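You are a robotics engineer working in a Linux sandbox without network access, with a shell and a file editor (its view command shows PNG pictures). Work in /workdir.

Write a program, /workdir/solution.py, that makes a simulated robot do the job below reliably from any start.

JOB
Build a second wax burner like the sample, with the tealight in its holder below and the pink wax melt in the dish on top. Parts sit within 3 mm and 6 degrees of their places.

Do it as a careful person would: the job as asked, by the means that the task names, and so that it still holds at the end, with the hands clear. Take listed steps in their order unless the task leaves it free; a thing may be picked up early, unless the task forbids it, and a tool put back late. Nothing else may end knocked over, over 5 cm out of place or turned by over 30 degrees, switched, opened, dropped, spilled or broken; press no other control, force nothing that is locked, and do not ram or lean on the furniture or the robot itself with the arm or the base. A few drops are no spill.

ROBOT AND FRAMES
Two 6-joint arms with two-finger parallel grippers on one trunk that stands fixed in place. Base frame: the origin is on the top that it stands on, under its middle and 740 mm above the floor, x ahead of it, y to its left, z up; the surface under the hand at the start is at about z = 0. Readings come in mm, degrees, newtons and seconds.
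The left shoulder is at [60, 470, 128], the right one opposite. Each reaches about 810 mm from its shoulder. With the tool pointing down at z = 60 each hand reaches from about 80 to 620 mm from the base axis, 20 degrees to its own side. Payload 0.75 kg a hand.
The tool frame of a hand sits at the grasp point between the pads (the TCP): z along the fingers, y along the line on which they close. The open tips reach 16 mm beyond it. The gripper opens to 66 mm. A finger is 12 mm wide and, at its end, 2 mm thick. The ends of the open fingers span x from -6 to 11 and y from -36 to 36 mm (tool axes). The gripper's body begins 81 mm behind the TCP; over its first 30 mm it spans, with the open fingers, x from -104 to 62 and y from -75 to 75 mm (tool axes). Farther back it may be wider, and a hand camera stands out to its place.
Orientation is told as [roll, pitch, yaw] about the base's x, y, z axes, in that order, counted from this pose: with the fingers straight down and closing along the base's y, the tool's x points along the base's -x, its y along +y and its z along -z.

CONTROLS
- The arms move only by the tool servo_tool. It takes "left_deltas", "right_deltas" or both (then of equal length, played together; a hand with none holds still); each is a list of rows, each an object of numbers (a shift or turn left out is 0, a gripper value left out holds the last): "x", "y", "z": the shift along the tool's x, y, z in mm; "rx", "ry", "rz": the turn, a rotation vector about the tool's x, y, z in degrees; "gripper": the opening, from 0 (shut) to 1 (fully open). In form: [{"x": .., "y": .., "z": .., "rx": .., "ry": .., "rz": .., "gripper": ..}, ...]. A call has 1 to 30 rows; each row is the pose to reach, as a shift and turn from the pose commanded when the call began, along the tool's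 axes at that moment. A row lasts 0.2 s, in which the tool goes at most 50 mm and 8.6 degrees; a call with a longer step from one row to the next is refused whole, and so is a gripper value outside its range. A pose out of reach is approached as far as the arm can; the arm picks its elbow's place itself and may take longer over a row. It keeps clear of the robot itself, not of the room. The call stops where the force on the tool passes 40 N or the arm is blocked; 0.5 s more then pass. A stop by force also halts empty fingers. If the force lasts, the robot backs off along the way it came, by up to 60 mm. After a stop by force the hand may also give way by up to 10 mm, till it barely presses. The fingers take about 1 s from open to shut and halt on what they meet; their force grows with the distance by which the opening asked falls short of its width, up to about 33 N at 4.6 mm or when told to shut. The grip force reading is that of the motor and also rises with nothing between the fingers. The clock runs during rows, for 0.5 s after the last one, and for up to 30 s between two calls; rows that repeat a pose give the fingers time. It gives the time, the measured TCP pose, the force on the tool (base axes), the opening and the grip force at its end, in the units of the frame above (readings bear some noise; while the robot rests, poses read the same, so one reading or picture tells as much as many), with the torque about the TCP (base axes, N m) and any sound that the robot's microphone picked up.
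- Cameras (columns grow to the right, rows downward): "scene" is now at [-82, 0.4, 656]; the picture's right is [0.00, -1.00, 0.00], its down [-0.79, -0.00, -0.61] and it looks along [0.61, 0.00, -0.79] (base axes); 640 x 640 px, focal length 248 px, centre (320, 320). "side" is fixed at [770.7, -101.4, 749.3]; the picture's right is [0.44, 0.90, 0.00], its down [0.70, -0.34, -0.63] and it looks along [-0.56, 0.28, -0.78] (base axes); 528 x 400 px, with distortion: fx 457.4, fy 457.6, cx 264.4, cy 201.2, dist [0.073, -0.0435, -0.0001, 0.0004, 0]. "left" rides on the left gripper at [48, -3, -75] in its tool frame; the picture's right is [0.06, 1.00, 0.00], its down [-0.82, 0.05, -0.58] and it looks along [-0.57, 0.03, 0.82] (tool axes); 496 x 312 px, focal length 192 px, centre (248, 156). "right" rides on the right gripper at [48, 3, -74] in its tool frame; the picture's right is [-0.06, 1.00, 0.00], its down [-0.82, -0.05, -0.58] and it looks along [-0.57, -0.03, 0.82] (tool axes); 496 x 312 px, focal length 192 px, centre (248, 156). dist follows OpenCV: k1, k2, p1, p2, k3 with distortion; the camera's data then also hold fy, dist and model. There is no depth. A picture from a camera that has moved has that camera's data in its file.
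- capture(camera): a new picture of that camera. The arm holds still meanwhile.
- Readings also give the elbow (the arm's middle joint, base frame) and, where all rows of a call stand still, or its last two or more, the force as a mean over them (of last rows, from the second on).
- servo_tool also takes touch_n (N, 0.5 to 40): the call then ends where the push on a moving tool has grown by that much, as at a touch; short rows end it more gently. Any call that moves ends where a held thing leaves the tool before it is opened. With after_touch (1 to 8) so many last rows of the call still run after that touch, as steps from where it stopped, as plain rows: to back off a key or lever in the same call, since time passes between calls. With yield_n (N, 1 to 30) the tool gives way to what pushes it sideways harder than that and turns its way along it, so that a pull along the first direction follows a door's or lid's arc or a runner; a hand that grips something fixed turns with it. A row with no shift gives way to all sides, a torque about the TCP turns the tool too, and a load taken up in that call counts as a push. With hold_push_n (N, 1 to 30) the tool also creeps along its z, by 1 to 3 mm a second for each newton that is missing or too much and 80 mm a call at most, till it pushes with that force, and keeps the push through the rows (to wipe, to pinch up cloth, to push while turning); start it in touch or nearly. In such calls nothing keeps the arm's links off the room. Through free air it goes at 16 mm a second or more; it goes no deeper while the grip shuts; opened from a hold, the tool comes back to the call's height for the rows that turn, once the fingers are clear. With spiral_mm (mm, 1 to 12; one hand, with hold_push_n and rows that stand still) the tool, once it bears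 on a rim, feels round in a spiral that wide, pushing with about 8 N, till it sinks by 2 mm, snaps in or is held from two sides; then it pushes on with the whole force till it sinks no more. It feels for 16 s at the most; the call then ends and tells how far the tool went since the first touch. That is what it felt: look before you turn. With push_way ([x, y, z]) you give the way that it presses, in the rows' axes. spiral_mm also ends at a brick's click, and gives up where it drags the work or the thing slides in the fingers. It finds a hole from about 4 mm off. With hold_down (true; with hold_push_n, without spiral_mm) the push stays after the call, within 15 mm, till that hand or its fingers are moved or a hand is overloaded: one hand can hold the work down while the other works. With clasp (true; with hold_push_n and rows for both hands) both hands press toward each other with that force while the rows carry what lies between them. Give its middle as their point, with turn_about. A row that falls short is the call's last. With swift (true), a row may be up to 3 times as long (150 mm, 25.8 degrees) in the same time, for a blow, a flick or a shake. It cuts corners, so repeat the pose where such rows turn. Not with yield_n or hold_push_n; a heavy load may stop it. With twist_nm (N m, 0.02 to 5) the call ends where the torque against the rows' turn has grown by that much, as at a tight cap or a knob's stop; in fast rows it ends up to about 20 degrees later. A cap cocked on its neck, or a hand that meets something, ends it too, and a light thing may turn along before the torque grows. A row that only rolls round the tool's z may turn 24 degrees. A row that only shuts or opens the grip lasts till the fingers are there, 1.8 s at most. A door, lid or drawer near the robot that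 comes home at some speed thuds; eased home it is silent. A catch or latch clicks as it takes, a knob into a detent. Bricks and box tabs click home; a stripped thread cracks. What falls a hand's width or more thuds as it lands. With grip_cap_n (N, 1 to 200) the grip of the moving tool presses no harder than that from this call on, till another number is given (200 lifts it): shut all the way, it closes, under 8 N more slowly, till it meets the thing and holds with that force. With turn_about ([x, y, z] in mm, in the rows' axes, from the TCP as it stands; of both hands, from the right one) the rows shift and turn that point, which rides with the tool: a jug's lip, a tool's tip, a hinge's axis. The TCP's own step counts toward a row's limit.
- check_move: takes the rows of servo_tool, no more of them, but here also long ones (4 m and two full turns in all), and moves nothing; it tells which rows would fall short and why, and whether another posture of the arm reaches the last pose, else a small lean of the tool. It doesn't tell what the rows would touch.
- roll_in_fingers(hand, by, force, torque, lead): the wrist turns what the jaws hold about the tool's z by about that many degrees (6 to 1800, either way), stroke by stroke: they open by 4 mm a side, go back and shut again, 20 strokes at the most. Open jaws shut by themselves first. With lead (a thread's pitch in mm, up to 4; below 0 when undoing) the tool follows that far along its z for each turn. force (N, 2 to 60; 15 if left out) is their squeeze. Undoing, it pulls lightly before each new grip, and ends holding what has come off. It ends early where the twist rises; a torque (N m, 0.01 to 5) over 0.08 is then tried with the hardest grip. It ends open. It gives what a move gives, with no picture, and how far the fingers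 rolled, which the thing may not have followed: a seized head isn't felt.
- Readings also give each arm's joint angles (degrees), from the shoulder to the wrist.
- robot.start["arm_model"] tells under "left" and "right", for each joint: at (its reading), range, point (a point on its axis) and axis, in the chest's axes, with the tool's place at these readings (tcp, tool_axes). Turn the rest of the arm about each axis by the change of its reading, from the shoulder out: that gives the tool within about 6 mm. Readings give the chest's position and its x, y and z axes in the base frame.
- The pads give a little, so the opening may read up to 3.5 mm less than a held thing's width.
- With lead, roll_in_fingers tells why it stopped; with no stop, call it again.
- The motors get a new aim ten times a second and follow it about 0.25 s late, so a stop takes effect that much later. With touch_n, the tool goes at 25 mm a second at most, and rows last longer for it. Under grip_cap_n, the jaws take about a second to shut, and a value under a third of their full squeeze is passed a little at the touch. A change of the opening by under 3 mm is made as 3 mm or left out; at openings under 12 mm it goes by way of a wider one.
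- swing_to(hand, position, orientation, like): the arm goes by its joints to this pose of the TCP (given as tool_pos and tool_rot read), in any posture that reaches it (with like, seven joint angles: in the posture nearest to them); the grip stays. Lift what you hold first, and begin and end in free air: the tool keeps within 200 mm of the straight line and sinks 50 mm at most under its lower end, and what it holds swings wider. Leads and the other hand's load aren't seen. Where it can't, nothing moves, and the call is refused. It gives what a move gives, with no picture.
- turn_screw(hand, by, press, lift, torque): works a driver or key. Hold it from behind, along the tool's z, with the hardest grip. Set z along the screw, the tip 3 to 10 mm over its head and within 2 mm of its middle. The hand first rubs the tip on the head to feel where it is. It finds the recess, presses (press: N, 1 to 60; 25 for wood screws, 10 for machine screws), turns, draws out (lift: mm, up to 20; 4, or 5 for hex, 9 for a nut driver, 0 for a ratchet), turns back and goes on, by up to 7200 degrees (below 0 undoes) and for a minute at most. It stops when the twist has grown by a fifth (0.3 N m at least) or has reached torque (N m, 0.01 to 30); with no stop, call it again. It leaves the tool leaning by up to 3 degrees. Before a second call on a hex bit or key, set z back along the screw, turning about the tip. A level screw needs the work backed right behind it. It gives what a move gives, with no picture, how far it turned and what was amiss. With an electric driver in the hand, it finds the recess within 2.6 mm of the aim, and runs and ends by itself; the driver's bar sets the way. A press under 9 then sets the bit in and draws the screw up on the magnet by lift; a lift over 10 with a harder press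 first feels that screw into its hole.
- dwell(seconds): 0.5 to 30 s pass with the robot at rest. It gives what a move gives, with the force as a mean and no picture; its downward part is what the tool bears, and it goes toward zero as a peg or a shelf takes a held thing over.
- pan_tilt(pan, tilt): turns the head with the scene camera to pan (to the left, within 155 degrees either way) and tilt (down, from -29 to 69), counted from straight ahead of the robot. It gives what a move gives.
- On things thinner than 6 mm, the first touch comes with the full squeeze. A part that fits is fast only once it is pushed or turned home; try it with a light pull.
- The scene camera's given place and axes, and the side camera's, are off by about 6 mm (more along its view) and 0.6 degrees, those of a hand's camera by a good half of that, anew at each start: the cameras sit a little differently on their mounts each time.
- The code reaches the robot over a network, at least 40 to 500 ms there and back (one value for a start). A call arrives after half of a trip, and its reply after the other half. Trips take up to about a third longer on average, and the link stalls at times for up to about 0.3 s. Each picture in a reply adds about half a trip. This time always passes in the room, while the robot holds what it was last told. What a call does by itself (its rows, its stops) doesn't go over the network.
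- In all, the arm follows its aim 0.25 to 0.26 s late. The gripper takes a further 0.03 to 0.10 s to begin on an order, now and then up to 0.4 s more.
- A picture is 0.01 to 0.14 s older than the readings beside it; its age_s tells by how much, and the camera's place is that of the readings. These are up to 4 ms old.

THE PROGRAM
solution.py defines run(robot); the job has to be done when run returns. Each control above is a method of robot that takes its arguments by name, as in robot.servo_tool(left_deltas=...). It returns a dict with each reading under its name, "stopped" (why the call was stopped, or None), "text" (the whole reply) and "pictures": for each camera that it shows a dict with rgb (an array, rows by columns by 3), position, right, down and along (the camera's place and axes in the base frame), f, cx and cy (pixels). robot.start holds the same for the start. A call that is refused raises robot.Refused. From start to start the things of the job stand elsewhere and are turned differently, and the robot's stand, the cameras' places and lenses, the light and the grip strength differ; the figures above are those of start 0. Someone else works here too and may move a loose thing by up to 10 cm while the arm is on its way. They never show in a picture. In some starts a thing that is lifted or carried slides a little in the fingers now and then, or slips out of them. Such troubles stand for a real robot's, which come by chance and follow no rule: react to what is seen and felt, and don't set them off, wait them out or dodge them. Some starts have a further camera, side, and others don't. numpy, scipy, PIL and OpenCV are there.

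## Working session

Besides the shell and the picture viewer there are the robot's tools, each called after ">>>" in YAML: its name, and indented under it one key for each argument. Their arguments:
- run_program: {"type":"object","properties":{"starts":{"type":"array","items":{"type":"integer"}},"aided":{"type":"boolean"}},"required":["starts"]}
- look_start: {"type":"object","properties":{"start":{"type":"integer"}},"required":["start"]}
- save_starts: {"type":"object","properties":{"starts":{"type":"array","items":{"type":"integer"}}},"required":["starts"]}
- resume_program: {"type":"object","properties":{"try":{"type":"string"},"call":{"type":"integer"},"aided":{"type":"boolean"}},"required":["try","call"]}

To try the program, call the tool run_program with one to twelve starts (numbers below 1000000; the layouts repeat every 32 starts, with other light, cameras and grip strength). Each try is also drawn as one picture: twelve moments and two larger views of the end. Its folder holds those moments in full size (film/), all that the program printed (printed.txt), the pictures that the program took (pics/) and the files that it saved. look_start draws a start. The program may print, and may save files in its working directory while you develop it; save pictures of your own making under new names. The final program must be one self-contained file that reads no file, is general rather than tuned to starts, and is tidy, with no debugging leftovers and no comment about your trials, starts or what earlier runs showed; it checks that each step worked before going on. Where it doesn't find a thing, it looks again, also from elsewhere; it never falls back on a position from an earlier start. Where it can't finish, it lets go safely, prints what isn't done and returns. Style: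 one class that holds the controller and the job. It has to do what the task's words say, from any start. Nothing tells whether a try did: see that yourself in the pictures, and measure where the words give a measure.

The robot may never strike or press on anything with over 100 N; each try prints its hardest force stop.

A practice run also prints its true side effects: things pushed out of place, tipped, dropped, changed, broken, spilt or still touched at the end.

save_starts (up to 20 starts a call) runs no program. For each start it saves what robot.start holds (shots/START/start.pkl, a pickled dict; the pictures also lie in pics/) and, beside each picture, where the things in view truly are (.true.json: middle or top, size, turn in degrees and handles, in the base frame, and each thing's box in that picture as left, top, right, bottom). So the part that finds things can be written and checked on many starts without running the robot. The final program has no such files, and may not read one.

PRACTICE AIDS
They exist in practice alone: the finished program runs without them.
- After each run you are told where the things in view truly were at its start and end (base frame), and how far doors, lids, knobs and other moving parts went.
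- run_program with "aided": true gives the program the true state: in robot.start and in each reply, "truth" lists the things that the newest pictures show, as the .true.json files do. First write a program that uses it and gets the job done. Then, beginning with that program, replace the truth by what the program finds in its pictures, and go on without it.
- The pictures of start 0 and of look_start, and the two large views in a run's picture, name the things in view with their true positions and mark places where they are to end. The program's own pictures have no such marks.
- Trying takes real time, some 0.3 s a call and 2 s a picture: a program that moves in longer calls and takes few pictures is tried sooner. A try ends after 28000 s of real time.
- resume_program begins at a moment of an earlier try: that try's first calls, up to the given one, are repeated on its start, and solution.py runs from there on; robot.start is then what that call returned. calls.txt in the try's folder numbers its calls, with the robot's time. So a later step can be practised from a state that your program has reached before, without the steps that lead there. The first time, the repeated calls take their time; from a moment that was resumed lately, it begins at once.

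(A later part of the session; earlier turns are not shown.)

```bash
cd /workdir; cat src/d_job.py; sed -n 1,260p src/e_job.py
```

```text
# ---------------------------------------------------------------- the job

# Doubt about a part's pose (three shifts, three turns) in different situations.
AT_REST = np.array([0.8, 0.8, 0, 0, 0, 0.6])
ROUGH = np.array([5, 5, 0, 0, 0, 6])
LEANING = np.array([1.5, 1.5, 0.5, 2.5, 2.5, 0.1])
UPRIGHT = np.array([0.3, 0.3, 0, 0.4, 0.4, 0])
SEATED = np.array([0.3, 0.3, 0, 0, 0, 0.1])
IN_SEAT = np.array([1.2, 1.2, 0.3, 0.3, 0.3, 1])
LET_GO = np.array([2, 2, 1.5, 2.5, 2.5, 2])
IN_HAND = np.array([1.2, 0.6, 1, 0.7, 1, 1])
SLID = np.array([4, 1, 4, 2, 10, 3])
MOST_STEPS = 16


class BurnerBuilder:
    """Controls both arms and builds the burner part by part."""

    def __init__(self, robot):
        self.robot = robot
        self.arms = [make_arm(name, robot.start) for name in ('left', 'right')]
        self.room, self.overview = np.eye(4), None
        self.take_readings(robot.start)
        for arm in self.arms:
            camera = camera_pose(robot.start['pictures'][arm.name])
            arm.mount = inverse(chain(arm, arm.joints)[0]) @ camera
        self.board = thing('board', BOARD, frame())
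        sample = [(BASE, (0, 0, 0)), (RING, (0, 0, 98)), (DISH, (0, 0, 96)), (MELT, (0, 0, 100))]
        sample += [(HOLDER, (0, 0, 13)), (TEALIGHT, (0, 0, 17))]
        sample += [(LEG, (*hole, HOLE_FLOOR)) for hole in HOLES]
        self.sample = [thing('sample', form, frame(np.add(SAMPLE_AT, at))) for form, at in sample]

        self.base = base = self.part('base', BASE, at=BASE_AT)
        base.built, base.spread = True, np.zeros(6)
        holder = self.part('holder', HOLDER, base, (0, 0, 13), depth=5, span=48, tips=(7, 11))
        tealight = self.part('tealight', TEALIGHT, holder, (0, 0, 4), depth=14, span=38,
                             tips=(8, 10.5), squeeze=18)
        legs = [self.part(f'leg {index + 1}', LEG, base, (*hole, HOLE_FLOOR), at, depth=12, span=13,
                          tips=(57, 78), spread=UPRIGHT)
                for index, (hole, at) in enumerate(zip(HOLES, LEGS_AT[::-1]))]
        ring = self.part('ring', RING, base, (0, 0, 98), RING_AT, depth=11, span=28.7,
                         tips=(-3, 2), dip=20, fuss=1.5, after=[tealight, *legs])
        dish = self.part('dish', DISH, ring, (0, 0, -2), depth=12, span=58, tips=(14.5,))
        melt = self.part('melt', MELT, dish, (0, 0, 4), depth=22, span=38, tips=(11.5,),
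                         squeeze=6, dip=1, fuss=3)
        self.parts = [holder, tealight, *legs, ring, dish, melt]

    @staticmethod
    def part(name, form, host=None, seat=(0, 0, 0), at=None, **traits):
        """A part that goes depth deep into its seat on host, after certain others. The fingers
        take it where it is span wide, with squeeze, their tips at one of the heights in tips.
        They may dip that far below the seat's rim. Fuss is the cost of leaning the hand there."""
        part = thing(name, form, at and frame(at), AT_REST)
        vars(part).update(host=host, seat=frame(seat), after=[], squeeze=200, dip=-1, fuss=0,
                          sighted=at is not None, not_at=[], steps=0, source=None, goal=None,
                          grasp=None, hold=None, failed=[], tumbled=False, on_rim=False,
                          on_edge=False)
        vars(part).update(traits)
        return part

    # ------------------------------------------------------------ moving

    def take_readings(self, reply):
        """Takes the joint angles from the tool's pose, which reads finer than they do."""
        for arm in self.arms:
            pose = frame(reply[arm.name + '_tool_pos'])
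            angles = reply[arm.name + '_tool_rot']
            pose[:3, :3] = Rotation.from_euler('xyz', angles, degrees=True).as_matrix()
            coarse = np.array(reply[arm.name + '_joint angles'])[JOINTS]
            fine = solve(arm, self.room @ pose @ DOWN, coarse, as_read=True)
            arm.joints = coarse if fine is None or np.abs(fine - coarse).max() > 2 else fine
            arm.width = reply[arm.name + '_width']

    def send(self, arm, orders, width=None, **options):
        """Plays joint orders as tool rows. Returns why the robot stopped early, or None."""
        for first in range(0, len(orders), 30):
            origin = inverse(chain(arm, arm.order)[0])
            rows = []
            for order in orders[first:first + 30]:
                step = gap(np.eye(4), origin @ chain(arm, order)[0])
                rows.append(dict(zip(('x', 'y', 'z', 'rx', 'ry', 'rz'), step.tolist())))
                if width is not None:
                    rows[-1]['gripper'] = float(np.clip(width / OPEN, 0, 1))
            reply = self.robot.servo_tool(**{arm.name + '_deltas': rows}, **options)
            self.take_readings(reply)
            arm.order, stopped = order, reply['stopped']
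            lag = gap(chain(arm, arm.joints)[0], chain(arm, order)[0])
            if length(lag[:3]) > 35 or np.abs(order - arm.joints).max() > 10:
                stopped = stopped or 'it did not get where it was sent'
            if stopped or 'out of reach' in reply['text']:
                arm.order = arm.joints + arm.slack[:, 0]
                arm.slack_doubt[:, 0, 0] += 1
            if stopped:
                return stopped
        return None

    def follow(self, arm, path, width=None, free=True):
        """Moves through joint angles, ordering each joint beyond its aim by the lag that
        friction gives it. After a move through free air that lag is learned anew, and it is
        taken back out of the order so that the joints do not creep on."""
        start, last, order = arm.joints, arm.joints, arm.order
        heading, orders = np.zeros(6), []
        for joints in path:
            moving = np.abs(joints - last) > 0.05
            heading = np.where(moving, np.sign(joints - last), heading)
            last = np.where(moving, joints, last)
            aim = joints + arm.slack[:, 0] + arm.slack[:, 1] * heading
            stride = gap(chain(arm, order)[0], chain(arm, aim)[0])
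            pieces = int(max(length(stride[:3]) / 46, length(stride[3:]) / 8)) + 1
            orders += list(np.linspace(order, aim, pieces + 1)[1:])
            order = aim
        arm.parked = False
        stopped = self.send(arm, [*orders, order, order - free * arm.slack[:, 1] * heading], width)
        self.feel_load(arm)
        if stopped:
            raise RuntimeError(f'the {arm.name} arm was stopped: {stopped}')
        for index in np.flatnonzero(heading * free):
            doubt, probe = arm.slack_doubt[index], np.array([1, heading[index]])
            doubt[0, 0] += 0.03 ** 2 + (0.004 * np.abs(arm.joints - start).sum()) ** 2
            gain = doubt @ probe / (probe @ doubt @ probe + SCATTER[index] ** 2)
            arm.slack[index] += gain * (order[index] - arm.joints[index] - probe @ arm.slack[index])
            doubt -= np.outer(gain, probe @ doubt)

    def line(self, arm, target, stride=12, width=None, free=True):
        """Moves the tool straight to target, stride mm a row, and ends gently."""
        start = tool_at(arm)
        step = gap(start, target)
        rows = int(max(length(step[:3]) / stride, length(step[3:]) / 4)) + 1
        path = [arm.joints]
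        for share in np.r_[np.arange(1, rows), rows - 0.3, rows] / rows:
            path.append(solve(arm, nudge(start, step * share), path[-1]))
            if path[-1] is None:
                raise RuntimeError(f'the {arm.name} arm does not reach')
        self.follow(arm, path[1:], width, free)

    def settle(self, arm, target, tolerance, point=PAD, tries=3):
        """Goes to target and corrects till this point of the tool is near enough."""
        for _ in range(tries):
            self.line(arm, target)
            miss = carry(tool_at(arm), point) - carry(target, point)
            if length(miss * [1, 1, 0.5]) < tolerance:
                break

    def grip(self, arm, width, squeeze=200):
        """Sets the opening while the arm holds still."""
        self.send(arm, [arm.order] * (5 if width < 1 else 2), width, grip_cap_n=squeeze)

    def obstacles(self, without=()):
        clouds = [FURNITURE, carry(self.room, HEAD_POST)]
        clouds += [ARM_FOOT + shoulder_of(arm) * [1, 1, 0] for arm in self.arms]
        for body in [self.base, *self.sample, *self.parts]:
            if body.pose is not None and not body.held and not any(body is b for b in without):
                clouds.append(carry(body.pose, skin(body.shape.tubes)))
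        return np.vstack(clouds)

    @staticmethod
    def room_round(arm, tool, cloud):
        """Least distance from the hand and its load to the cloud and the ground."""
        least = hand_clearance(tool, arm.width, cloud)
        if arm.load is not None:
            least = min(least, clearance(arm.load.shape, tool @ arm.load.pose, cloud))
        return min(least, height_over_ground(hand_corners(tool, arm.width)))

    @staticmethod
    def lifted(arm, joints, height):
        """The posture raised to height, drawn toward the shoulder as far as that needs."""
        tool = tool_at(arm, joints)
        if tool[2, 3] >= height:
            return joints
        inward = unit((shoulder_of(arm) - tool[:3, 3]) * [1, 1, 0])
        for pull in range(0, 160, 20):
            found = solve(arm, frame(inward * pull + UP * (height - tool[2, 3])) @ tool, joints)
            if found is not None and found[2] > 26 and found[4] > 5:
                return found
        return joints

    @staticmethod
    def sweep(arm, stations):
        """Joint angles along the stations, spaced for brisk rows with soft starts and ends."""
        times = [0.0]
        for start, end in zip(stations, stations[1:]):
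            poses = [chain(arm, joints)[0] for joints in np.linspace(start, end, 5)]
            steps = np.array([gap(a, b) for a, b in zip(poses, poses[1:])])
            rows = np.maximum(length(steps[:, :3]) / 22, length(steps[:, 3:]) / 4.8).sum()
            times.append(times[-1] + rows + 1e-6)
        share = np.linspace(0, 1, int(times[-1]) + 3)[1:]
        eased = times[-1] * share ** 2 * (3 - 2 * share)
        return np.array([np.interp(eased, times, joint) for joint in np.transpose(stations)]).T

    def travel(self, arm, target, width=None, onward=None):
        """Goes to target or a little above it, since the arm may sag over a long way.
        It arrives in the posture that leads on to the pose onward."""
        self.clear_view(arm)
        seed = solve(arm, target if onward is None else onward)
        sag = min(0.06 * length((target - tool_at(arm))[:2, 3]), 15)
        higher, goal = (solve(arm, raised(target, rise), seed) for rise in (sag, 0))
        self.pass_over(arm, higher if strain(arm, higher) < np.inf else goal, width)

    def pass_over(self, arm, goal, width=None, lowest=0):
        """Goes to the posture goal by the lowest way that keeps clear of everything."""
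        if goal is None:
            raise RuntimeError(f'the {arm.name} arm does not reach')
        cloud, target = self.obstacles(), tool_at(arm, goal)
        ends = [self.room_round(arm, tool, cloud) for tool in (tool_at(arm), target)]
        best = None
        for height in np.unique(np.maximum([0, 90, 115, 140, 165, 190, 215, 240, 270], lowest)):
            path = self.sweep(arm, [arm.joints, self.lifted(arm, arm.joints, height),
                                    self.lifted(arm, goal, height), goal])
            spare = 99
            for joints in path:
                tool = tool_at(arm, joints)
                wanted = min(25, *(room - 3 + 0.15 * length((tool - end)[:2, 3])
                                   for room, end in zip(ends, (tool_at(arm), target))))
                spare = min(spare, self.room_round(arm, tool, cloud) - wanted)
            if best is None or spare > best[0]:
                best = spare, path
            if spare >= 0:
                break
        self.follow(arm, best[1], width)

    def clear_view(self, but=None):
        for arm in self.arms:
            if arm is not but and not arm.parked:
                self.park(arm)

    def park(self, arm):
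        """Takes a hand out to its own side, clear of the work and of the head's view."""
        shoulder = carry(inverse(self.room), shoulder_of(arm))
        aside = self.room @ frame((shoulder[0] + 270, shoulder[1], 260)) @ DOWN
        self.pass_over(arm, solve(arm, aside), lowest=190)
        arm.parked = True

    # ------------------------------------------------------------ seeing

    def picture(self, camera):
        return self.robot.capture(camera=camera)['pictures'][camera]

    def scenery(self, arm=None):
        """The bodies whose edges are fitted, and those that only hide things."""
        known = [part for part in (self.base, *self.parts) if part.pose is not None
                 and (not part.held or arm is not None and part is arm.load)]
        return ([self.board, *self.sample[:3], *(part for part in known if part.sighted)],
                [*self.sample[3:], *(part for part in known if not part.sighted)])

    def survey(self):
        """Takes the hands out of the way and finds the board and the loose parts."""
        for arm in self.arms:
            self.follow(arm, self.sweep(arm, [arm.joints, self.lifted(arm, arm.joints, 260)]), OPEN)
            self.park(arm)
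        self.find_board()
        for part in sorted(self.parts, key=lambda part: -part.shape.radius):
            if part.pose is None:
                self.search(self.overview, part, thorough=False)

    def find_board(self):
        """Finds the board with the head camera and makes its frame the working frame."""
        for pan in (None, 0, 30, -30):
            if pan is not None:
                self.robot.pan_tilt(pan=pan, tilt=55)
            picture = self.picture('scene')
            boards = board_guesses(make_view(picture, camera_pose(picture), np.eye(4), None))
            views = [self.head_view(picture, inverse(board)) for board in boards]
            view = max(views, key=lambda view: view.hits, default=None)
            if views and view.hits > max(200, 0.5 * view.samples):
                midway = frame(eye_of(view) / 2)
                board = camera_pose(picture) @ inverse(view.tool)
                level = aligned(board @ midway, UP) @ inverse(midway)
                room = inverse(raised(level, -level[2, 3]))
                for arm in self.arms:
                    arm.root = room @ inverse(self.room) @ arm.root
                    arm.error_doubt += arm.calibrated * np.diag(0.4 * ERROR_SPREAD) ** 2
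                self.room, self.overview = room, view
                return
        raise RuntimeError('the kit board was not found')

    def head_view(self, picture, room):
        doubt = np.diag(np.square([12, 12, 10, 0.8, 0.8, 1.2]))
        view = make_view(picture, room @ camera_pose(picture), np.eye(4), doubt)
        return fit(view, *self.scenery())[0]

    def calibrate(self, arm):
        """Before an arm's first task: finds where its camera sits from the outline of the
        fingers, then its readings' error and its colour cast from above the board."""
        outward = (self.base.pose[:3, 3] - shoulder_of(arm)) * [1, 1, 0]
        yaw = np.degrees(np.arctan2(outward[1], outward[0]))
        spot = shoulder_of(arm) * [1, 1, 0] + unit(outward) * min(length(outward), 440) + UP * 190
        self.travel(arm, frame(spot, (0, 0, yaw)) @ DOWN, OPEN)
        steps = [mount_error(self.robot.start['pictures'][arm.name], arm.mount,
                             self.robot.start[arm.name + '_width'])]
        for width in (40, OPEN):
            self.grip(arm, width)
            steps.append(mount_error(self.picture(arm.name), arm.mount, arm.width))
        arm.mount, arm.calibrated = nudge(arm.mount, np.median(steps, 0)), True
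        arm.cast = colour_cast(self.look(arm))

    def look(self, arm):
        """Takes a picture with the hand and corrects the hand's pose and the parts' by it."""
        read, jacobian = chain(arm, arm.joints)
        since = gap(chain(arm, arm.seen_at)[0], read)
        kept = np.ones(len(ERROR_SPREAD))
        kept[-6:] = np.exp(-(length(since[:3]) + 3 * length(since[3:]) + 5) / 120)
        fresh = ERROR_SPREAD ** 2 * (1 - kept ** 2 + 0.003 * (1 - kept[-1]))
        arm.error, arm.seen_at = arm.error * kept, arm.joints
        arm.error_doubt = arm.error_doubt * np.outer(kept, kept) + np.diag(fresh)
        mapping = error_map(read, jacobian)
        doubt = mapping @ arm.error_doubt @ mapping.T
        bodies, screens = self.scenery(arm)
        if arm.load is not None:
            arm.load.pose = arm.load.grasp
        picture = self.picture(arm.name)
        start = make_view(picture, tool_at(arm), arm.mount, doubt, arm.width, arm.cast)
        view, fitted = best_fit(start, bodies, screens)
        if view.hits > max(25, 0.3 * view.samples):
            gain = arm.error_doubt @ mapping.T @ np.linalg.inv(doubt)
            arm.error = arm.error + gain @ (gap(read, view.tool) - mapping @ arm.error)
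            arm.error_doubt = arm.error_doubt - gain @ (doubt - view.doubt) @ gain.T
        view.tool = tool_at(arm)
        for body, found in zip(bodies, fitted):
            body.match, body.seen = found.match, found.seen
        whole = self.shows([body for body in bodies if body.built])
        for body, found in zip(bodies, fitted):
            if body.spread is not None and (whole if body.built else self.shows([body])):
                body.pose = rested(body.shape, found.pose) if body.spread is LEANING else found.pose
                body.swell = found.swell
        return view

    @staticmethod
    def shows(bodies, share=0.55):
        """Whether the last picture showed these bodies where they are thought to be."""
        seen = sum(body.seen for body in bodies)
        return seen >= 20 and sum(body.seen * body.match for body in bodies) > share * seen

    # Each of the next four yields poses to try for a part, with their doubt and a bias.

    def likely_poses(self, view, part):
        """Where it was, in its seat if it was near there, or, for a leg, in any empty hole.
        A melt that meets the dish's rim as it falls tumbles onto its edge."""
        last = part.source if part.pose is None else part.pose
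        if view.width is None or last is None:
            return
        if part.host is not None and part.host.built:
            seat = self.seat_of(part)
            if length((last - seat)[:2, 3]) < 50:
                yield seat, IN_SEAT * (2 if part.shape is MELT else 1), 0.04
                yield seat, LET_GO, -0.02
                if part.shape is MELT:
                    for bearing, spin in product(range(0, 360, 20), (0, 15)):
                        turn = tipped(82, bearing) @ frame(-UP * MELT.height / 2, UP * spin)
                        yield frame(seat[:3, 3] + UP * (MELT.radius - 1)) @ turn, 2.5 * IN_SEAT, 0
        if part.pose is not None and part.sighted:
            yield part.pose, LET_GO, -0.03
        if part.shape is LEG:
            legs = [leg for leg in self.parts if leg.shape is LEG]
            taken = [leg.pose for leg in legs if leg is not part and leg.pose is not None]
            for hole in (*map(frame, LEGS_AT), *map(self.seat_of, legs)):
                if all(length((hole - pose)[:3, 3]) > 10 for pose in taken):
                    yield hole, IN_SEAT, 0

    def resting_poses(self, view, part):
        """Flat on the table or the board, or leaning over the board's edge."""
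        eye, form = eye_of(view), part.shape
        foot = form.tubes[0][1]
        for point, turn in product(self.patches(view, part), unlike_turns(form)):
            def on_ray(height):
                return eye + (point - eye) * (height - eye[2]) / (point[2] - eye[2])

            beyond, outward = board_edge(point)
            for level in [0] * int(beyond > 0) + [BOARD_TOP] * int(beyond < 12):
                yield frame(on_ray(level + form.height) - UP * form.height, turn), ROUGH, 0
            if -12 < beyond < foot + 10 and view.width is not None:
                for lean in np.radians([13, 21, 29]):
                    axis = UP * np.cos(lean) + outward * np.sin(lean)
                    top = on_ray(foot * np.sin(lean) + form.height * axis[2])
                    pose = aligned(frame(top - axis * form.height, turn), axis)
                    yield pose, ROUGH + LEANING, -0.01

    def fallen_poses(self, view, part):
        """On top of other things, tilted, or on its side. The holder cannot rest high up:
        what shines like it there is a leg."""
        form, eye, cloud = part.shape, eye_of(view), self.obstacles([part])
        if form is RING and part.grasp is not None and view.width is not None:
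            yield from self.poses_on_legs()
        if form is LEG:
            ways = [(point, turn) for point, turn in rods(view, self.others(part))
                    if self.unchecked(view, part, point)]
        else:
            tilts = (15, 35) if form is RING else (20, 40, 65, 90)
            turns = [frame(), *(tipped(*way) for way in product(tilts, range(0, 360, 45)))]
            spins = [frame(turn=spin) for spin in unlike_turns(form)]
            points = self.patches(view, part)[:3] if view.width is not None and part.host else []
            ways = [(point, turn @ spin) for point, turn, spin in product(points, turns, spins)]
        for point, turn in ways:
            level = tilt_of(turn) < 1 or form is LEG and abs(tilt_of(turn) - 90) < 1
            spread = ROUGH + (IN_SEAT if level else 2 * LET_GO)
            pose = come_to_rest(form, turn, eye, point, cloud)
            if form is not HOLDER or pose[2, 3] < 65:
                yield pose, spread, -0.02 if level else -0.08

    def poses_on_legs(self):
        """A ring that falls onto the legs stays on their tips, leans against two of them,
        or drops round one and lies aslant on the holder."""
        tips = ground_grid((-30, -30), (61, 61), 15.0, HOLE_FLOOR + LEG.height).reshape(-1, 3)
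        aslant = [(30, frame((48, 0, 52), (0, 65, 0))), (90, frame((54, 0, 25), (0, 22, 0)))]
        for spin in unlike_turns(RING):
            for spot in tips:
                yield self.base.pose @ frame(spot, spin), ROUGH + IN_SEAT, 0
            for (bearing, middle), turn in product(aslant, (0, 120, 240)):
                middle = self.base.pose @ frame(turn=UP * (bearing + turn)) @ middle
                yield middle @ frame(-UP * RING.height / 2, spin), 2 * LET_GO, 0

    def patches(self, view, part):
        """Where a part's colour shows. The white of the loose dish is not the tealight's."""
        points, eye = [] if part.shape is LEG else blobs(view, part.shape, 5), eye_of(view)
        for body in self.others(part):
            if part.shape is TEALIGHT and body.name == 'dish' and not body.built:
                way = middle_of(DISH, body.pose) - eye
                points = [point for point in points
                          if length(np.cross(way, unit(point - eye))) > DISH.radius]
        return [point for point in points if self.unchecked(view, part, point)]

    def unchecked(self, view, part, point):
        """Whether a place may hold the part. What shows far off at a grazing angle may lie
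        beyond the table, and the head offers no place that a hand found empty."""
        empty = part.not_at if view.width is None else []
        to_eye = eye_of(view) - point
        return (length((point - self.room[:3, 3])[:2]) > 70
                and length(to_eye[:2]) < 150 + 2 * to_eye[2]
                and all(length((point - spot)[:2]) > 25 for spot in empty))

    def others(self, part):
        """The bodies that may hide a part or be mistaken for it."""
        return [body for body in sum(self.scenery(), [])
                if body is not part and not (part is self.base and body.built)]

    def search(self, view, part, thorough=True):
        """Looks for a part anywhere in a view. Returns whether it was found.
        What has not been lifted yet cannot have fallen onto something else."""
        others, near = self.others(part), view.width is not None
        untouched = part.grasp is None and part.shape is not LEG
        colour = silhouette_share if part.shape is MELT and near and not untouched else colour_share
        best, best_score = None, 0.5 if not near else 0.71 if thorough else 0.85
        samples = len(outline(part.shape, np.full(3, 200)))
        steady = copy(view)
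        steady.doubt = np.zeros((6, 6))
        for poses in (self.likely_poses, self.resting_poses, self.fallen_poses)[:2 + thorough]:
            for (pose, spread, score), flip in product(poses(view, part), range(1 + part.tumbled)):
                guess = flipped(part.shape, pose) if flip else pose
                found = fit(steady, [thing(part.name, part.shape, guess, spread)], others)[1][0]
                grounded, fallen = poses == self.resting_poses, poses == self.fallen_poses
                apart_from = others if grounded or fallen and untouched else self.sample
                if any(self.overlap(found, other) for other in apart_from):
                    continue
                if grounded and (abs(found.pose[2, 2]) < 0.993) == (spread is ROUGH):
                    continue
                enough = 0.55 * samples if near_end(view, found) or not part.shape.sided else 50
                score += (0.65 * found.match * min(1, found.seen / enough)
                          + 0.35 * colour(view, found, others)
                          - max(board_edge(found.pose[:3, 3])[0] - 130, 0) / 1000)
                if part.tumbled and near:
                    score -= 0.25 * wrong_end(view, found)
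                if grounded:
                    score -= 0.03 * near * misfit(part.shape, found.pose)
                elif score > best_score and fallen:
                    score -= 0.04 * unrest(part.shape, found.pose, self.obstacles([part]))
                if score > best_score:
                    best, best_score = found, score
            if best_score > (0.96 if part.shape is LEG else 0.85):
                break
        if best is not None:
            part.pose, part.match, part.seen = best.pose, best.match, best.seen
            part.sighted = near and length(best.pose[:3, 3] - eye_of(view)) < 340
            self.classify(part)
        return best is not None

    @staticmethod
    def overlap(body, other):
        """Whether a body lies within the outline of another one that stands on the ground."""
        apart = length((body.pose - other.pose)[:2, 3])
        return other.shape.radius > 0 and apart < body.shape.radius + other.shape.radius - 8

    def seated(self, part):
        """Whether a part lies in its seat on a host that is built in."""
        if not part.host.built:
            return False
        miss = gap(self.snapped(part, part.pose, self.seat_of(part)), part.pose)
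        return (length(miss[:2]) < (8 if part.shape is MELT else 2.5) and length(miss[3:]) < 5
                and abs(miss[2]) < max(2.5, 0.35 * part.depth))

    def classify(self, part):
        """Notes whether a part is in its seat, on the ground, or on something else."""
        form = part.shape
        if part is self.base:
```

```bash
cd /workdir; sed -n 260,800p src/e_job.py
```

```text
        if part is self.base:
            part.pose = rested(form, self.snapped(part, part.source, part.pose))
            for other in self.built():
                other.pose, other.sighted = self.seat_of(other), part.sighted
            return
        part.on_rim = False
        part.tumbled |= form.sided and tilt_of(part.pose) > TOPPLED
        if form is MELT:
            part.on_edge = part.host.built and abs(part.pose[2, 2]) < 0.5 and part.pose[2, 3] > 90
            part.span = form.height if part.on_edge else round(2 * form.radius)
        part.built = self.seated(part)
        resting = rested(form, part.pose)
        level = (tilt_of(resting) + 1) % 90 < 2
        if part.built:
            part.pose = raised(aligned(part.pose, UP), (self.seat_of(part) - part.pose)[2, 3])
            part.spread = UPRIGHT if form is LEG else SEATED
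        elif part.on_edge:
            rise = self.seat_of(part)[2, 3] + form.radius - 1 - middle_of(form, part.pose)[2]
            part.pose, part.spread = raised(part.pose, rise), LET_GO * [1, 1, 0, 1, 1, 1]
        elif abs((resting - part.pose)[2, 3]) < 3.5 and (level or misfit(form, resting) < 8):
            part.pose, part.spread = resting, AT_REST if level else LEANING
        else:
            part.spread = IN_SEAT if tilt_of(part.pose) < 1.5 else LET_GO

    def lose(self, part):
        part.source, part.pose, part.sighted = part.pose, None, False
        if part is self.base:
            for other in self.built():
                other.pose = None
        else:
            part.built, part.tumbled = False, part.shape.sided and part.grasp is not None

    def refind(self, view, part):
        """Finds a part anew in a view that ought to show it, else counts it as lost."""
        if self.search(view, part):
            return
        if not part.sighted:
            part.not_at.append(middle_of(part.shape, part.pose))
        self.lose(part)
        raise RuntimeError(f'the {part.name} is not where it was')

    def audit(self, view):
        """Finds anew what was built in but does not show in its place, and takes note of what
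        has settled into its seat."""
        if not self.base.sighted:
            return
        if self.base.seen > 60 and not self.shows([self.base, *self.built()], 0.4):
            self.lose(self.base)
            raise RuntimeError('the base is not where it was')
        for part in self.parts:
            if part.built:
                if part.seen > 60 and part.match < 0.35:
                    self.refind(view, part)
            elif part.sighted and not part.held and self.shows([part], 0.7) and self.seated(part):
                self.classify(part)

    def built(self):
        return [part for part in self.parts if part.built]

    def inspect(self, point, distance, slant=0):
        """Points an empty hand at a place from some distance, leaning by about slant.
        Returns its view, or None."""
        cloud, best = self.obstacles(), (np.inf, None, None)
        for arm, lean in product(self.arms, (0, 15, 30, 45, 58)):
            hold = tipped(-lean, 0) @ DOWN @ frame((0, 0, -distance))
            cost, tool = self.best_turn(arm, frame(point), hold, 30, [OPEN], cloud, 0)
            cost += 0.5 * abs(lean - slant) + 15 * arm.parked
            if cost < best[0] and arm.load is None:
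                best = cost, arm, tool
        _, arm, tool = best
        if arm is None:
            return None
        if not arm.calibrated:
            self.calibrate(arm)
        self.travel(arm, tool, OPEN)
        return self.look(arm)

    def sight(self, part):
        """Has a close look at a part that only the head has seen, and at its neighbours."""
        point = middle_of(part.shape, part.pose)
        close = 70 + 1.5 * max(part.shape.radius, 28)
        view = self.inspect(point, close) or self.inspect(point, 190)
        if view is None:
            part.not_at.append(point)
            self.lose(part)
            raise RuntimeError(f'no hand can look at the {part.name}')
        for other in sorted(self.parts, key=lambda other: -other.shape.radius):
            if other is not part and other.pose is not None and not (other.sighted or other.built):
                if length(other.pose[:3, 3] - point) < 130:
                    self.search(view, other, thorough=False)
        self.refind(view, part)

    def find(self, part):
        """Looks for a missing part where it was last, with the head, then from many places.
        Where the base is missing, the whole board may have moved. What seems to have fallen
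        into its seat gets a second look from aslant: from above, a wedged part looks seated
        and the holder's glaring floor looks like the tealight."""
        last = np.zeros(3) if part.source is None else part.source[:3, 3] * [1, 1, 0]
        if part.source is not None and part is not self.base:
            view = self.inspect(last, 200)
            if view is not None and self.search(view, part):
                if part.host.built and length((part.pose - self.seat_of(part))[:2, 3]) < 8:
                    view = self.inspect(middle_of(part.shape, part.pose), 90, 30) or view
                    self.search(view, part)
                return
        self.clear_view()
        if part is self.base:
            self.find_board()
        for pan, tilt in ((0, 55), (35, 62), (-35, 62)):
            self.robot.pan_tilt(pan=pan, tilt=tilt)
            if self.search(self.head_view(self.picture('scene'), self.room), part):
                return
        places = ground_grid((-420, -130), (700, 400), 130.0, 0.0).reshape(-1, 3)
        for place in places[np.argsort(length(places - last))]:
            view = self.inspect(place, 200)
            if view is not None and self.search(view, part):
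                return
        part.steps = MOST_STEPS
        raise RuntimeError(f'the {part.name} was not found')

    # ------------------------------------------------------------ planning

    @staticmethod
    def holds(part, start, spot):
        """Ways to hold a part: a cost, the hand's lean and the tool's pose in the part's frame.
        What has toppled is taken aslant, near the fingertips, so that it can be set upright, or,
        if it is upside down, on its rim. What stands on its rim is taken from above.
        A leg that is only to be laid down elsewhere may be taken anywhere along its length.
        A melt on edge in the dish can only be taken by its faces, above the dish's rim."""
        if part.on_edge:
            for side, back in product((90, -90), (23, 26)):
                across = frame(UP * part.span / 2, (side, 0, 0))
                yield 5 * (back - 23), side, across @ frame((-PAD[0], 0, -back))
            return
        toppled, end, heights = tilt_of(start) > TOPPLED, np.eye(4), part.tips
        leans = (42, 52, 62, -42, -52) if toppled else (0, 12, -12, 22, -22, 32, 42, 52)
        pad = PAD + 3 * toppled * UP
        if part.shape is LEG and spot is not None:
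            leans, heights = (90, 70, 110, 55, 125), (46, 62, 30, 81, 13)
        elif part.shape.sided and tilt_of(start) > UPSIDE_DOWN:
            leans, heights, end = (-38, -30), (4, 7), flipped(part.shape, end)
        elif part.shape.sided and toppled:
            leans, heights, pad = (80, -80, 65, -65, 95), [heights[0] - 4], PAD
        for lean, (rank, tips) in product(leans, enumerate(heights)):
            tool = tipped(-lean, 0) @ DOWN @ frame(-pad)
            tool = raised(tool, tips - carry(tool, FINGER[:2])[:, 2].min())
            cost = 12 * rank + (0 if toppled else 0.6 * abs(lean) + max(lean - 32, 0))
            if part.shape is RING:
                wall = frame(turn=(0, 0, 30)) @ frame((RING.radius - part.span / 2, 0, 0))
                for side in (90, -90):
                    yield cost, lean, wall @ frame(turn=(0, 0, side)) @ tool
            else:
                yield cost, lean, end @ tool

    @staticmethod
    def openings(part, pose):
        """The openings that the fingers pass as they take a part, the widest first.
        A fallen leg may lie in a narrow gap."""
        spare = 8 if part.shape is LEG and tilt_of(pose) > TOPPLED else 20
        return np.linspace(min(OPEN, part.span + spare), part.span, 3)

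    @staticmethod
    def best_turn(arm, pose, hold, pitch, widths, cloud, rise, turning=0):
        """The cost and the tool's pose for a hold on something at pose, at the best of its turns.
        The hand must be able to come to it, to work its fingers there and to rise from it.
        Turning is the cost of any turn but the given one."""
        outward = unit((pose[:3, 3] - shoulder_of(arm)) * [1, 1, 0])
        tools = [pose @ frame(turn=(0, 0, turn)) @ hold for turn in range(0, 360, pitch or 15)]
        best = np.inf, None
        for tool in sorted(tools, key=lambda tool: tool[:3, 0] @ outward):
            if 0.07 * angle_between(-tool[:3, 0] * [1, 1, 0], outward) > best[0]:
                break
            corners = hand_corners(tool, widths[0])
            ground = height_over_ground(corners, 2)
            if ground < 1.2 or not within_reach(arm, tool):
                continue
            near = cloud[cloud[:, 2] > corners[:, 2].min() - 2]
            ways = [backed(tool, way) for way in (0, 20, 45, rise + 15)] + [raised(tool, rise)]
            room = min(hand_clearance(way, widths[0], near) for way in ways)
            cost = 2.5 * max(14 - room, 0) + 6 * max(5 - ground, 0) + 60 * max(0.8 + tool[2, 2], 0)
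            cost += turning * (tool is not tools[0])
            if (room > 0 and cost < best[0]
                    and all(hand_clearance(tool, width, near) > 0 for width in widths[1:])):
                joints = solve(arm, tool)
                if joints is not None:
                    cost += max(strain(arm, solve(arm, way, joints)) for way in (tool, *ways[2:]))
                    if cost < best[0]:
                        best = cost, tool
        return best

    def seat_of(self, part):
        """A part's place on its host. The melt has play there and goes toward the base's axis."""
        inward = (self.base.pose - part.host.pose)[:3, 3] * [1, 1, 0]
        return frame(0.6 * inward * (part.shape is MELT)) @ aligned(part.host.pose, UP) @ part.seat

    @staticmethod
    def entry(part, hold, spot):
        """How deep a held part has to go down, and how much of that it has to fall because
        the fingertips have no room."""
        if spot is not None:
            return part.depth if part.shape is LEG else 3, 0
        tips = carry(hold, np.vstack([finger_outline(part.span, side)[:2] for side in (-1, 1)]))
        return part.depth, float(np.clip(part.depth - tips[:, 2].min() - part.dip, 0, part.depth))

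    def delivery(self, arm, part, hold, spot, cloud):
        """The cost and the tool's pose for letting a part go in its seat, or at a spot."""
        depth, fall = self.entry(part, hold, spot)
        goal = raised(self.seat_of(part), fall) if spot is None else spot
        return self.best_turn(arm, goal, hold, part.shape.pitch, [part.span + 8], cloud,
                              depth - fall + self.leeway(part), turning=10 * (part.shape is RING))

    def plan(self, part, start, spot=None):
        """The cheapest way for one arm to take a part from start to its seat (or to spot)."""
        cloud, best = self.obstacles([part]), Record(cost=np.inf, spot=spot)
        beside = self.obstacles([part, part.host if spot is None else None])
        starts = [start] + [flipped(LEG, start)] * int(part.shape is LEG and tilt_of(start) > TOPPLED)
        holds = self.holds(part, start, spot)
        for (cost, lean, hold), arm, start in product(holds, self.arms, starts):
            cost += part.fuss * abs(lean) * (spot is None)
            cost += 15 * part.failed.count((arm.name, lean))
            if cost < best.cost:
                extra, tool = self.best_turn(arm, start, hold, part.shape.pitch,
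                                             self.openings(part, start), cloud,
                                             part.depth + self.leeway(part) + 5)
                cost += extra
            if cost < best.cost:
                cost += self.delivery(arm, part, inverse(start) @ tool, spot, beside)[0]
            if cost < best.cost:
                vars(best).update(cost=cost, arm=arm, tool=tool, lean=lean, start=start)
        return best

    def free_spots(self, part, first):
        """Bare, flat places with room all round, where arm first and the one nearest to the
        base reach with ease. Only the table between the board and the robot is trusted.
        A leg is to lie there in line with the arm. What is upside down is to stand on its rim,
        and what is on its rim is to lean till it topples onto its bottom."""
        form = part.shape
        tilt = form.sided * tilt_of(part.source if part.held else part.pose)
        cloud, radius = self.obstacles([part]), max(form.radius, 0.4 * form.height)
        spots = ground_grid((-340, -260), (600, 540), 20.0, 0.0).reshape(-1, 3)
        spots[:, 2] = ground_under(spots)
        spots = spots[(np.abs(spots[:, 1]) < BOARD_HALF[1])
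                      | (spots[:, 1] * (self.room[1, 3] - spots[:, 1]) > 0)]
        cost = 0.3 * length(spots - self.base.pose[:3, 3])
        for arm in (first, self.nearest_arm(self.base)):
            cost += np.maximum(np.abs(length((spots - shoulder_of(arm))[:, :2]) - 350) - 100, 0)
        heights = cloud[:, 2]
        margin = np.where(heights > BOARD_TOP + 1, 30, 10) + np.clip(heights / 2 - 15, 0, 60)
        taken = []
        for spot in spots[np.argsort(cost)]:
            if ((length((cloud - spot)[:, :2]) - margin).min() > radius
                    and all(length(spot - other) > 45 for other in taken)
                    and (spot[2] > 0 or bare(self.overview, spot, radius + 25))):
                taken.append(spot)
                outward = unit((spot - shoulder_of(first)) * [1, 1, 0])
                for turn in (45, -45, 0) if tilt > TOPPLED else (0,):
                    axis = carry(frame(turn=UP * turn), outward)
                    if form is LEG or tilt > UPSIDE_DOWN:
                        lying = aligned(frame(spot + UP * form.radius), axis)
                        yield lying @ frame(-UP * form.height / 2)
                    elif tilt > TOPPLED:
                        yield aligned(frame(spot + UP * form.tubes[0][1] / 2 ** 0.5), axis + UP)
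                    else:
                        yield frame(spot)
                if len(taken) == 8:
                    return

    def nearest_arm(self, part):
        return min(self.arms, key=lambda arm: length(shoulder_of(arm) - part.pose[:3, 3]))

    def choose(self, part):
        """The plan for a part's next move: to its seat, or to a spot where a better hold or
        the other arm can take it, or where it is righted. Its cost is infinite if there is none."""
        spots = self.free_spots(part, self.nearest_arm(part))
        if part.shape.sided and tilt_of(part.pose) > TOPPLED:
            return min((self.plan(part, part.pose, spot) for spot in spots),
                       key=lambda plan: plan.cost, default=Record(cost=np.inf))
        direct = self.plan(part, part.pose)
        if direct.cost > (55 if part.shape is not LEG else 150):
            for spot in spots:
                first = self.plan(part, part.pose, spot)
                if first.cost < direct.cost - 10 and self.plan(part, spot).cost < direct.cost - 20:
                    return first
        return direct

    # ------------------------------------------------------------ handling

    @staticmethod
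    def snapped(part, pose, goal):
        """The goal, turned about its axis to be nearest to pose as far as the part allows."""
        turn, pitch = gap(goal, aligned(pose, goal[:3, 2]))[3:] @ goal[:3, 2], part.shape.pitch
        return goal @ frame(turn=(0, 0, pitch * round(turn / pitch) if pitch else turn))

    def in_doubt(self, view, part):
        """Whether a part has to be found anew. One that has just been stood on its rim is
        trusted to be there, since its side may mirror the table."""
        if part.on_rim:
            return False
        return (not self.shows([part], 0.7) or part.tumbled and wrong_end(view, part) > 0.5
                or part.shape is MELT and (part.tumbled or part.spread is LET_GO))

    def pick(self, plan, part):
        """Takes a part and lifts it clear."""
        arm, part.pose, part.hold = plan.arm, plan.start, (plan.arm.name, plan.lean)

        def aim(distance):
            turned = self.snapped(part, plan.start, part.pose)
            return backed(turned @ inverse(plan.start) @ plan.tool, distance)

        above, opening = self.overhang(part), self.openings(part, part.pose)[0]
        self.travel(arm, aim(above + 22), opening, plan.tool)
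        try:
            for distance in (above, 0, 0):
                view = self.look(arm)
                if self.in_doubt(view, part):
                    self.refind(view, part)
                elif self.seated(part):
                    self.classify(part)
                moved = gap(plan.tool, aim(0))
                if length(moved[:3]) > 10 or length(moved[3:]) > 10 or part.built:
                    raise RuntimeError(f'the {part.name} lies otherwise than was thought')
                if length(gap(tool_at(arm), aim(distance))[:3]) > 1.8:
                    self.settle(arm, aim(distance), 1.3)
            self.grip(arm, 0, part.squeeze)
            if not -5 < arm.width - part.span < 2.5:
                part.failed.append(part.hold)
                self.grip(arm, opening)
                self.lose(part)
                raise RuntimeError(f'the fingers missed the {part.name}')
        except RuntimeError:
            self.line(arm, backed(plan.tool, above + 22))
            raise
        tool = tool_at(arm)
        centred = gap(tool, aim(0))[:3] @ tool[:3, 1] * tool[:3, 1]
        part.source, part.goal = part.pose, plan.spot
        part.tumbled &= tilt_of(part.pose) > TOPPLED
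        part.pose = part.grasp = inverse(tool) @ frame(-centred) @ part.pose
        part.held, part.spread, arm.load = True, IN_HAND, part
        self.line(arm, raised(tool, part.depth + self.leeway(part) + 5), 6, free=False)
        self.check_load(arm)

    @staticmethod
    def overhang(part):
        """How far the hand has to draw back for its tips to be clear of a part."""
        return part.shape.height - part.tips[0] + 10

    @staticmethod
    def leeway(part):
        """The room that is left under a held part: enough for it to slide to the fingertips."""
        return max(part.shape.height - part.tips[0], 15)

    def feel_load(self, arm):
        """Notices by the opening where a load has left the fingers."""
        part = arm.load
        if part is not None and arm.width < part.span - 7:
            part.pose, part.held, arm.load = tool_at(arm) @ part.pose, False, None
            self.lose(part)
            self.withdraw(arm, 30)
            raise RuntimeError(f'the {part.name} slipped out of the fingers')

    def check_load(self, arm):
        """Looks at what the hand holds, and finds it anew if it has slid in the fingers."""
        part = arm.load
        view = self.look(arm)
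        guesses = []
        if part.shape is LEG and slide_of(view, part) > 7:
            guesses.append((part.pose @ frame(-UP * slide_of(view, part)), 0))
        if not part.tumbled and (part.match < 0.88 or length((part.pose - part.grasp)[:3, 3]) > 2):
            guesses += [(frame(PAD, (0, turn, 0)) @ frame(-PAD) @ part.pose, lead)
                        for turn, lead in ((0, 0.04), (18, 0.12), (-18, 0.12))]
        steady, guess = copy(view), copy(part)
        steady.doubt, guess.spread = np.zeros((6, 6)), SLID
        for guess.pose, lead in guesses:
            found = fit(steady, [guess])[1][0]
            if found.seen >= 20 and found.match > max(part.match + lead, 0.7):
                part.pose, part.grasp, part.match = found.pose, found.pose, found.match
        self.audit(view)

    @staticmethod
    def ready(part):
        return all(other.built for other in (part.host, *part.after))

    def put(self, arm):
        """Brings the load to its seat, else to a free spot, else back; sets it down, lets go."""
        part = arm.load
        goals = [part.goal] * (part.goal is not None or self.ready(part))
        for spot in chained(goals, self.free_spots(part, arm)):
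            cloud = self.obstacles([part.host if spot is None else None])
            tool = self.delivery(arm, part, inverse(part.pose), spot, cloud)[1]
            if tool is not None:
                break
        else:
            spot, tool = part.source, part.source @ inverse(part.pose)

        def goal():
            return self.seat_of(part) if spot is None else spot

        def aim(height, aside):
            turned = self.snapped(part, tool_at(arm) @ part.pose, goal())
            return frame(aside + UP * height) @ turned @ inverse(part.pose)

        def offset():
            return (tool_at(arm) @ part.pose - goal())[:3, 3]

        def line_up(height, aside):
            for _ in range(4):
                self.settle(arm, aim(height, aside), 1.0, part.pose[:3, 3])
                self.check_load(arm)
                if length((offset() - aside)[:2]) < (1.1 if spot is None else 3):
                    break

        depth, fall = self.entry(part, inverse(part.pose), spot)
        self.travel(arm, raised(tool, depth - fall + self.leeway(part)), onward=tool)
        self.check_load(arm)
        # An arm that presses down gives way outward, so it aims a little short.
        outward = unit((tool[:3, 3] - shoulder_of(arm)) * [1, 1, 0])
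        for aside in np.outer(np.r_[0, -0.9, 0.5, 1.7, -2, 0, 3.5] - 0.5 * (fall == 0), outward):
            line_up(depth + 4, aside)
            depth, fall = self.entry(part, inverse(part.pose), spot)
            self.line(arm, aim(fall if fall else -2, aside), 3, free=False)
            self.check_load(arm)
            level = tilt_of(tool_at(arm) @ part.pose) < 7
            if spot is not None or level and offset()[2] < fall + 0.55 * (depth - fall):
                break
            self.line(arm, raised(tool_at(arm), depth + 6 - offset()[2]), 5, free=False)
        else:
            part.failed.append(part.hold)
            part.goal = next(self.free_spots(part, arm), part.source)
            raise RuntimeError(f'the {part.name} does not go in')
        if spot is None and part.shape is MELT and length(offset()[:2]) > 1.1:
            line_up(fall, aside)
        self.release(arm, self.snapped(part, tool_at(arm) @ part.pose, goal()), fall)
        part.on_rim = part.shape.sided and abs(tilt_of(part.pose) - 90) < 1
        if part.on_rim:
            part.spread = AT_REST
        else:
            self.judge(arm, part)

    def release(self, arm, expected, fall):
        """Opens the fingers and draws back. Over a fall they open only a little, to guide it."""
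        part = arm.load
        part.pose, part.held, part.spread, arm.load = expected, False, LET_GO, None
        guiding = arm.width + (3 if part.shape is MELT else 5)
        self.grip(arm, min(OPEN, guiding if fall else part.span + 8))
        self.line(arm, raised(tool_at(arm), 10), 5, free=False)
        self.withdraw(arm, self.overhang(part) + 10)

    def withdraw(self, arm, distance):
        """Draws the hand back, and up till the fingers have room to open wide."""
        tool, cloud = backed(tool_at(arm), distance), self.obstacles()
        self.line(arm, tool)
        for rise in range(0, 80, 10):
            if hand_clearance(raised(tool, rise), OPEN, cloud) > 6:
                if rise:
                    self.line(arm, raised(tool, rise))
                self.grip(arm, OPEN)
                return

    def judge(self, arm, part):
        """Looks at how a part has come to lie, and notes whether it is in its seat."""
        view = self.look(arm)
        self.refind(view, part)
        self.audit(view)

    # ------------------------------------------------------------ the order of work

    def locate(self, part):
        """Takes a step toward knowing where a part is. Returns False if none is needed."""
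        if part.sighted:
            return False
        part.steps += 1
        if part.pose is None:
            self.find(part)
        else:
            self.sight(part)
        return True

    def advance(self):
        """Takes the next step of the work. Returns False where none is left."""
        if not self.base.sighted:
            return self.base.steps < MOST_STEPS and self.locate(self.base)
        for arm in self.arms:
            if arm.load is not None:
                arm.load.steps += 1
                if arm.load.steps > MOST_STEPS:
                    arm.load.goal = arm.load.source
                if arm.load.steps > MOST_STEPS + 3:
                    return False
                self.put(arm)
                return True
        due = [part for part in self.parts
               if not part.built and part.steps < MOST_STEPS and self.ready(part)]
        for part in due:
            if self.locate(part):
                return True
            plan = self.choose(part)
            if plan.cost < np.inf:
                part.steps += 1
                if plan.arm.calibrated:
                    self.pick(plan, part)
                else:
                    self.calibrate(plan.arm)
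                return True
        # What no hand can take may have been seen wrongly, so it gets another look.
        for part in due:
            part.sighted, part.steps = False, part.steps + MOST_STEPS // 4
        return bool(due)

    def let_go(self, arm):
        """Lowers what a hand still holds till it touches down, and opens the fingers."""
        tool = tool_at(arm)
        down = tool[:3, :3].T @ -UP * (tool[2, 3] + 10)
        rows = [dict(zip('xyz', (down * share).tolist())) for share in np.linspace(0, 1, 31)[1:]]
        self.take_readings(self.robot.servo_tool(**{arm.name + '_deltas': rows}, touch_n=8))
        arm.order = arm.joints
        self.release(arm, tool_at(arm) @ arm.load.pose, 0)

    def attempt(self, step, *arguments):
        """Takes a step and returns what it does. Trouble is reported, and gives None."""
        try:
            return step(*arguments)
        except (RuntimeError, np.linalg.LinAlgError, self.robot.Refused) as trouble:
            print(f'Trouble: {trouble}')
            return None

    def run(self):
        self.attempt(self.survey)
        for _ in range(MOST_STEPS * len(self.parts)):
            if self.overview is None or self.attempt(self.advance) is False:
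                break
        for arm in self.arms:
            if arm.load is not None:
                self.attempt(self.let_go, arm)
            if not arm.parked:
                self.attempt(self.park, arm)
        missing = [part.name for part in self.parts if not part.built]
        print('Not done: ' + ', '.join(missing) if missing else 'The burner is built.')


def run(robot):
    BurnerBuilder(robot).run()
```

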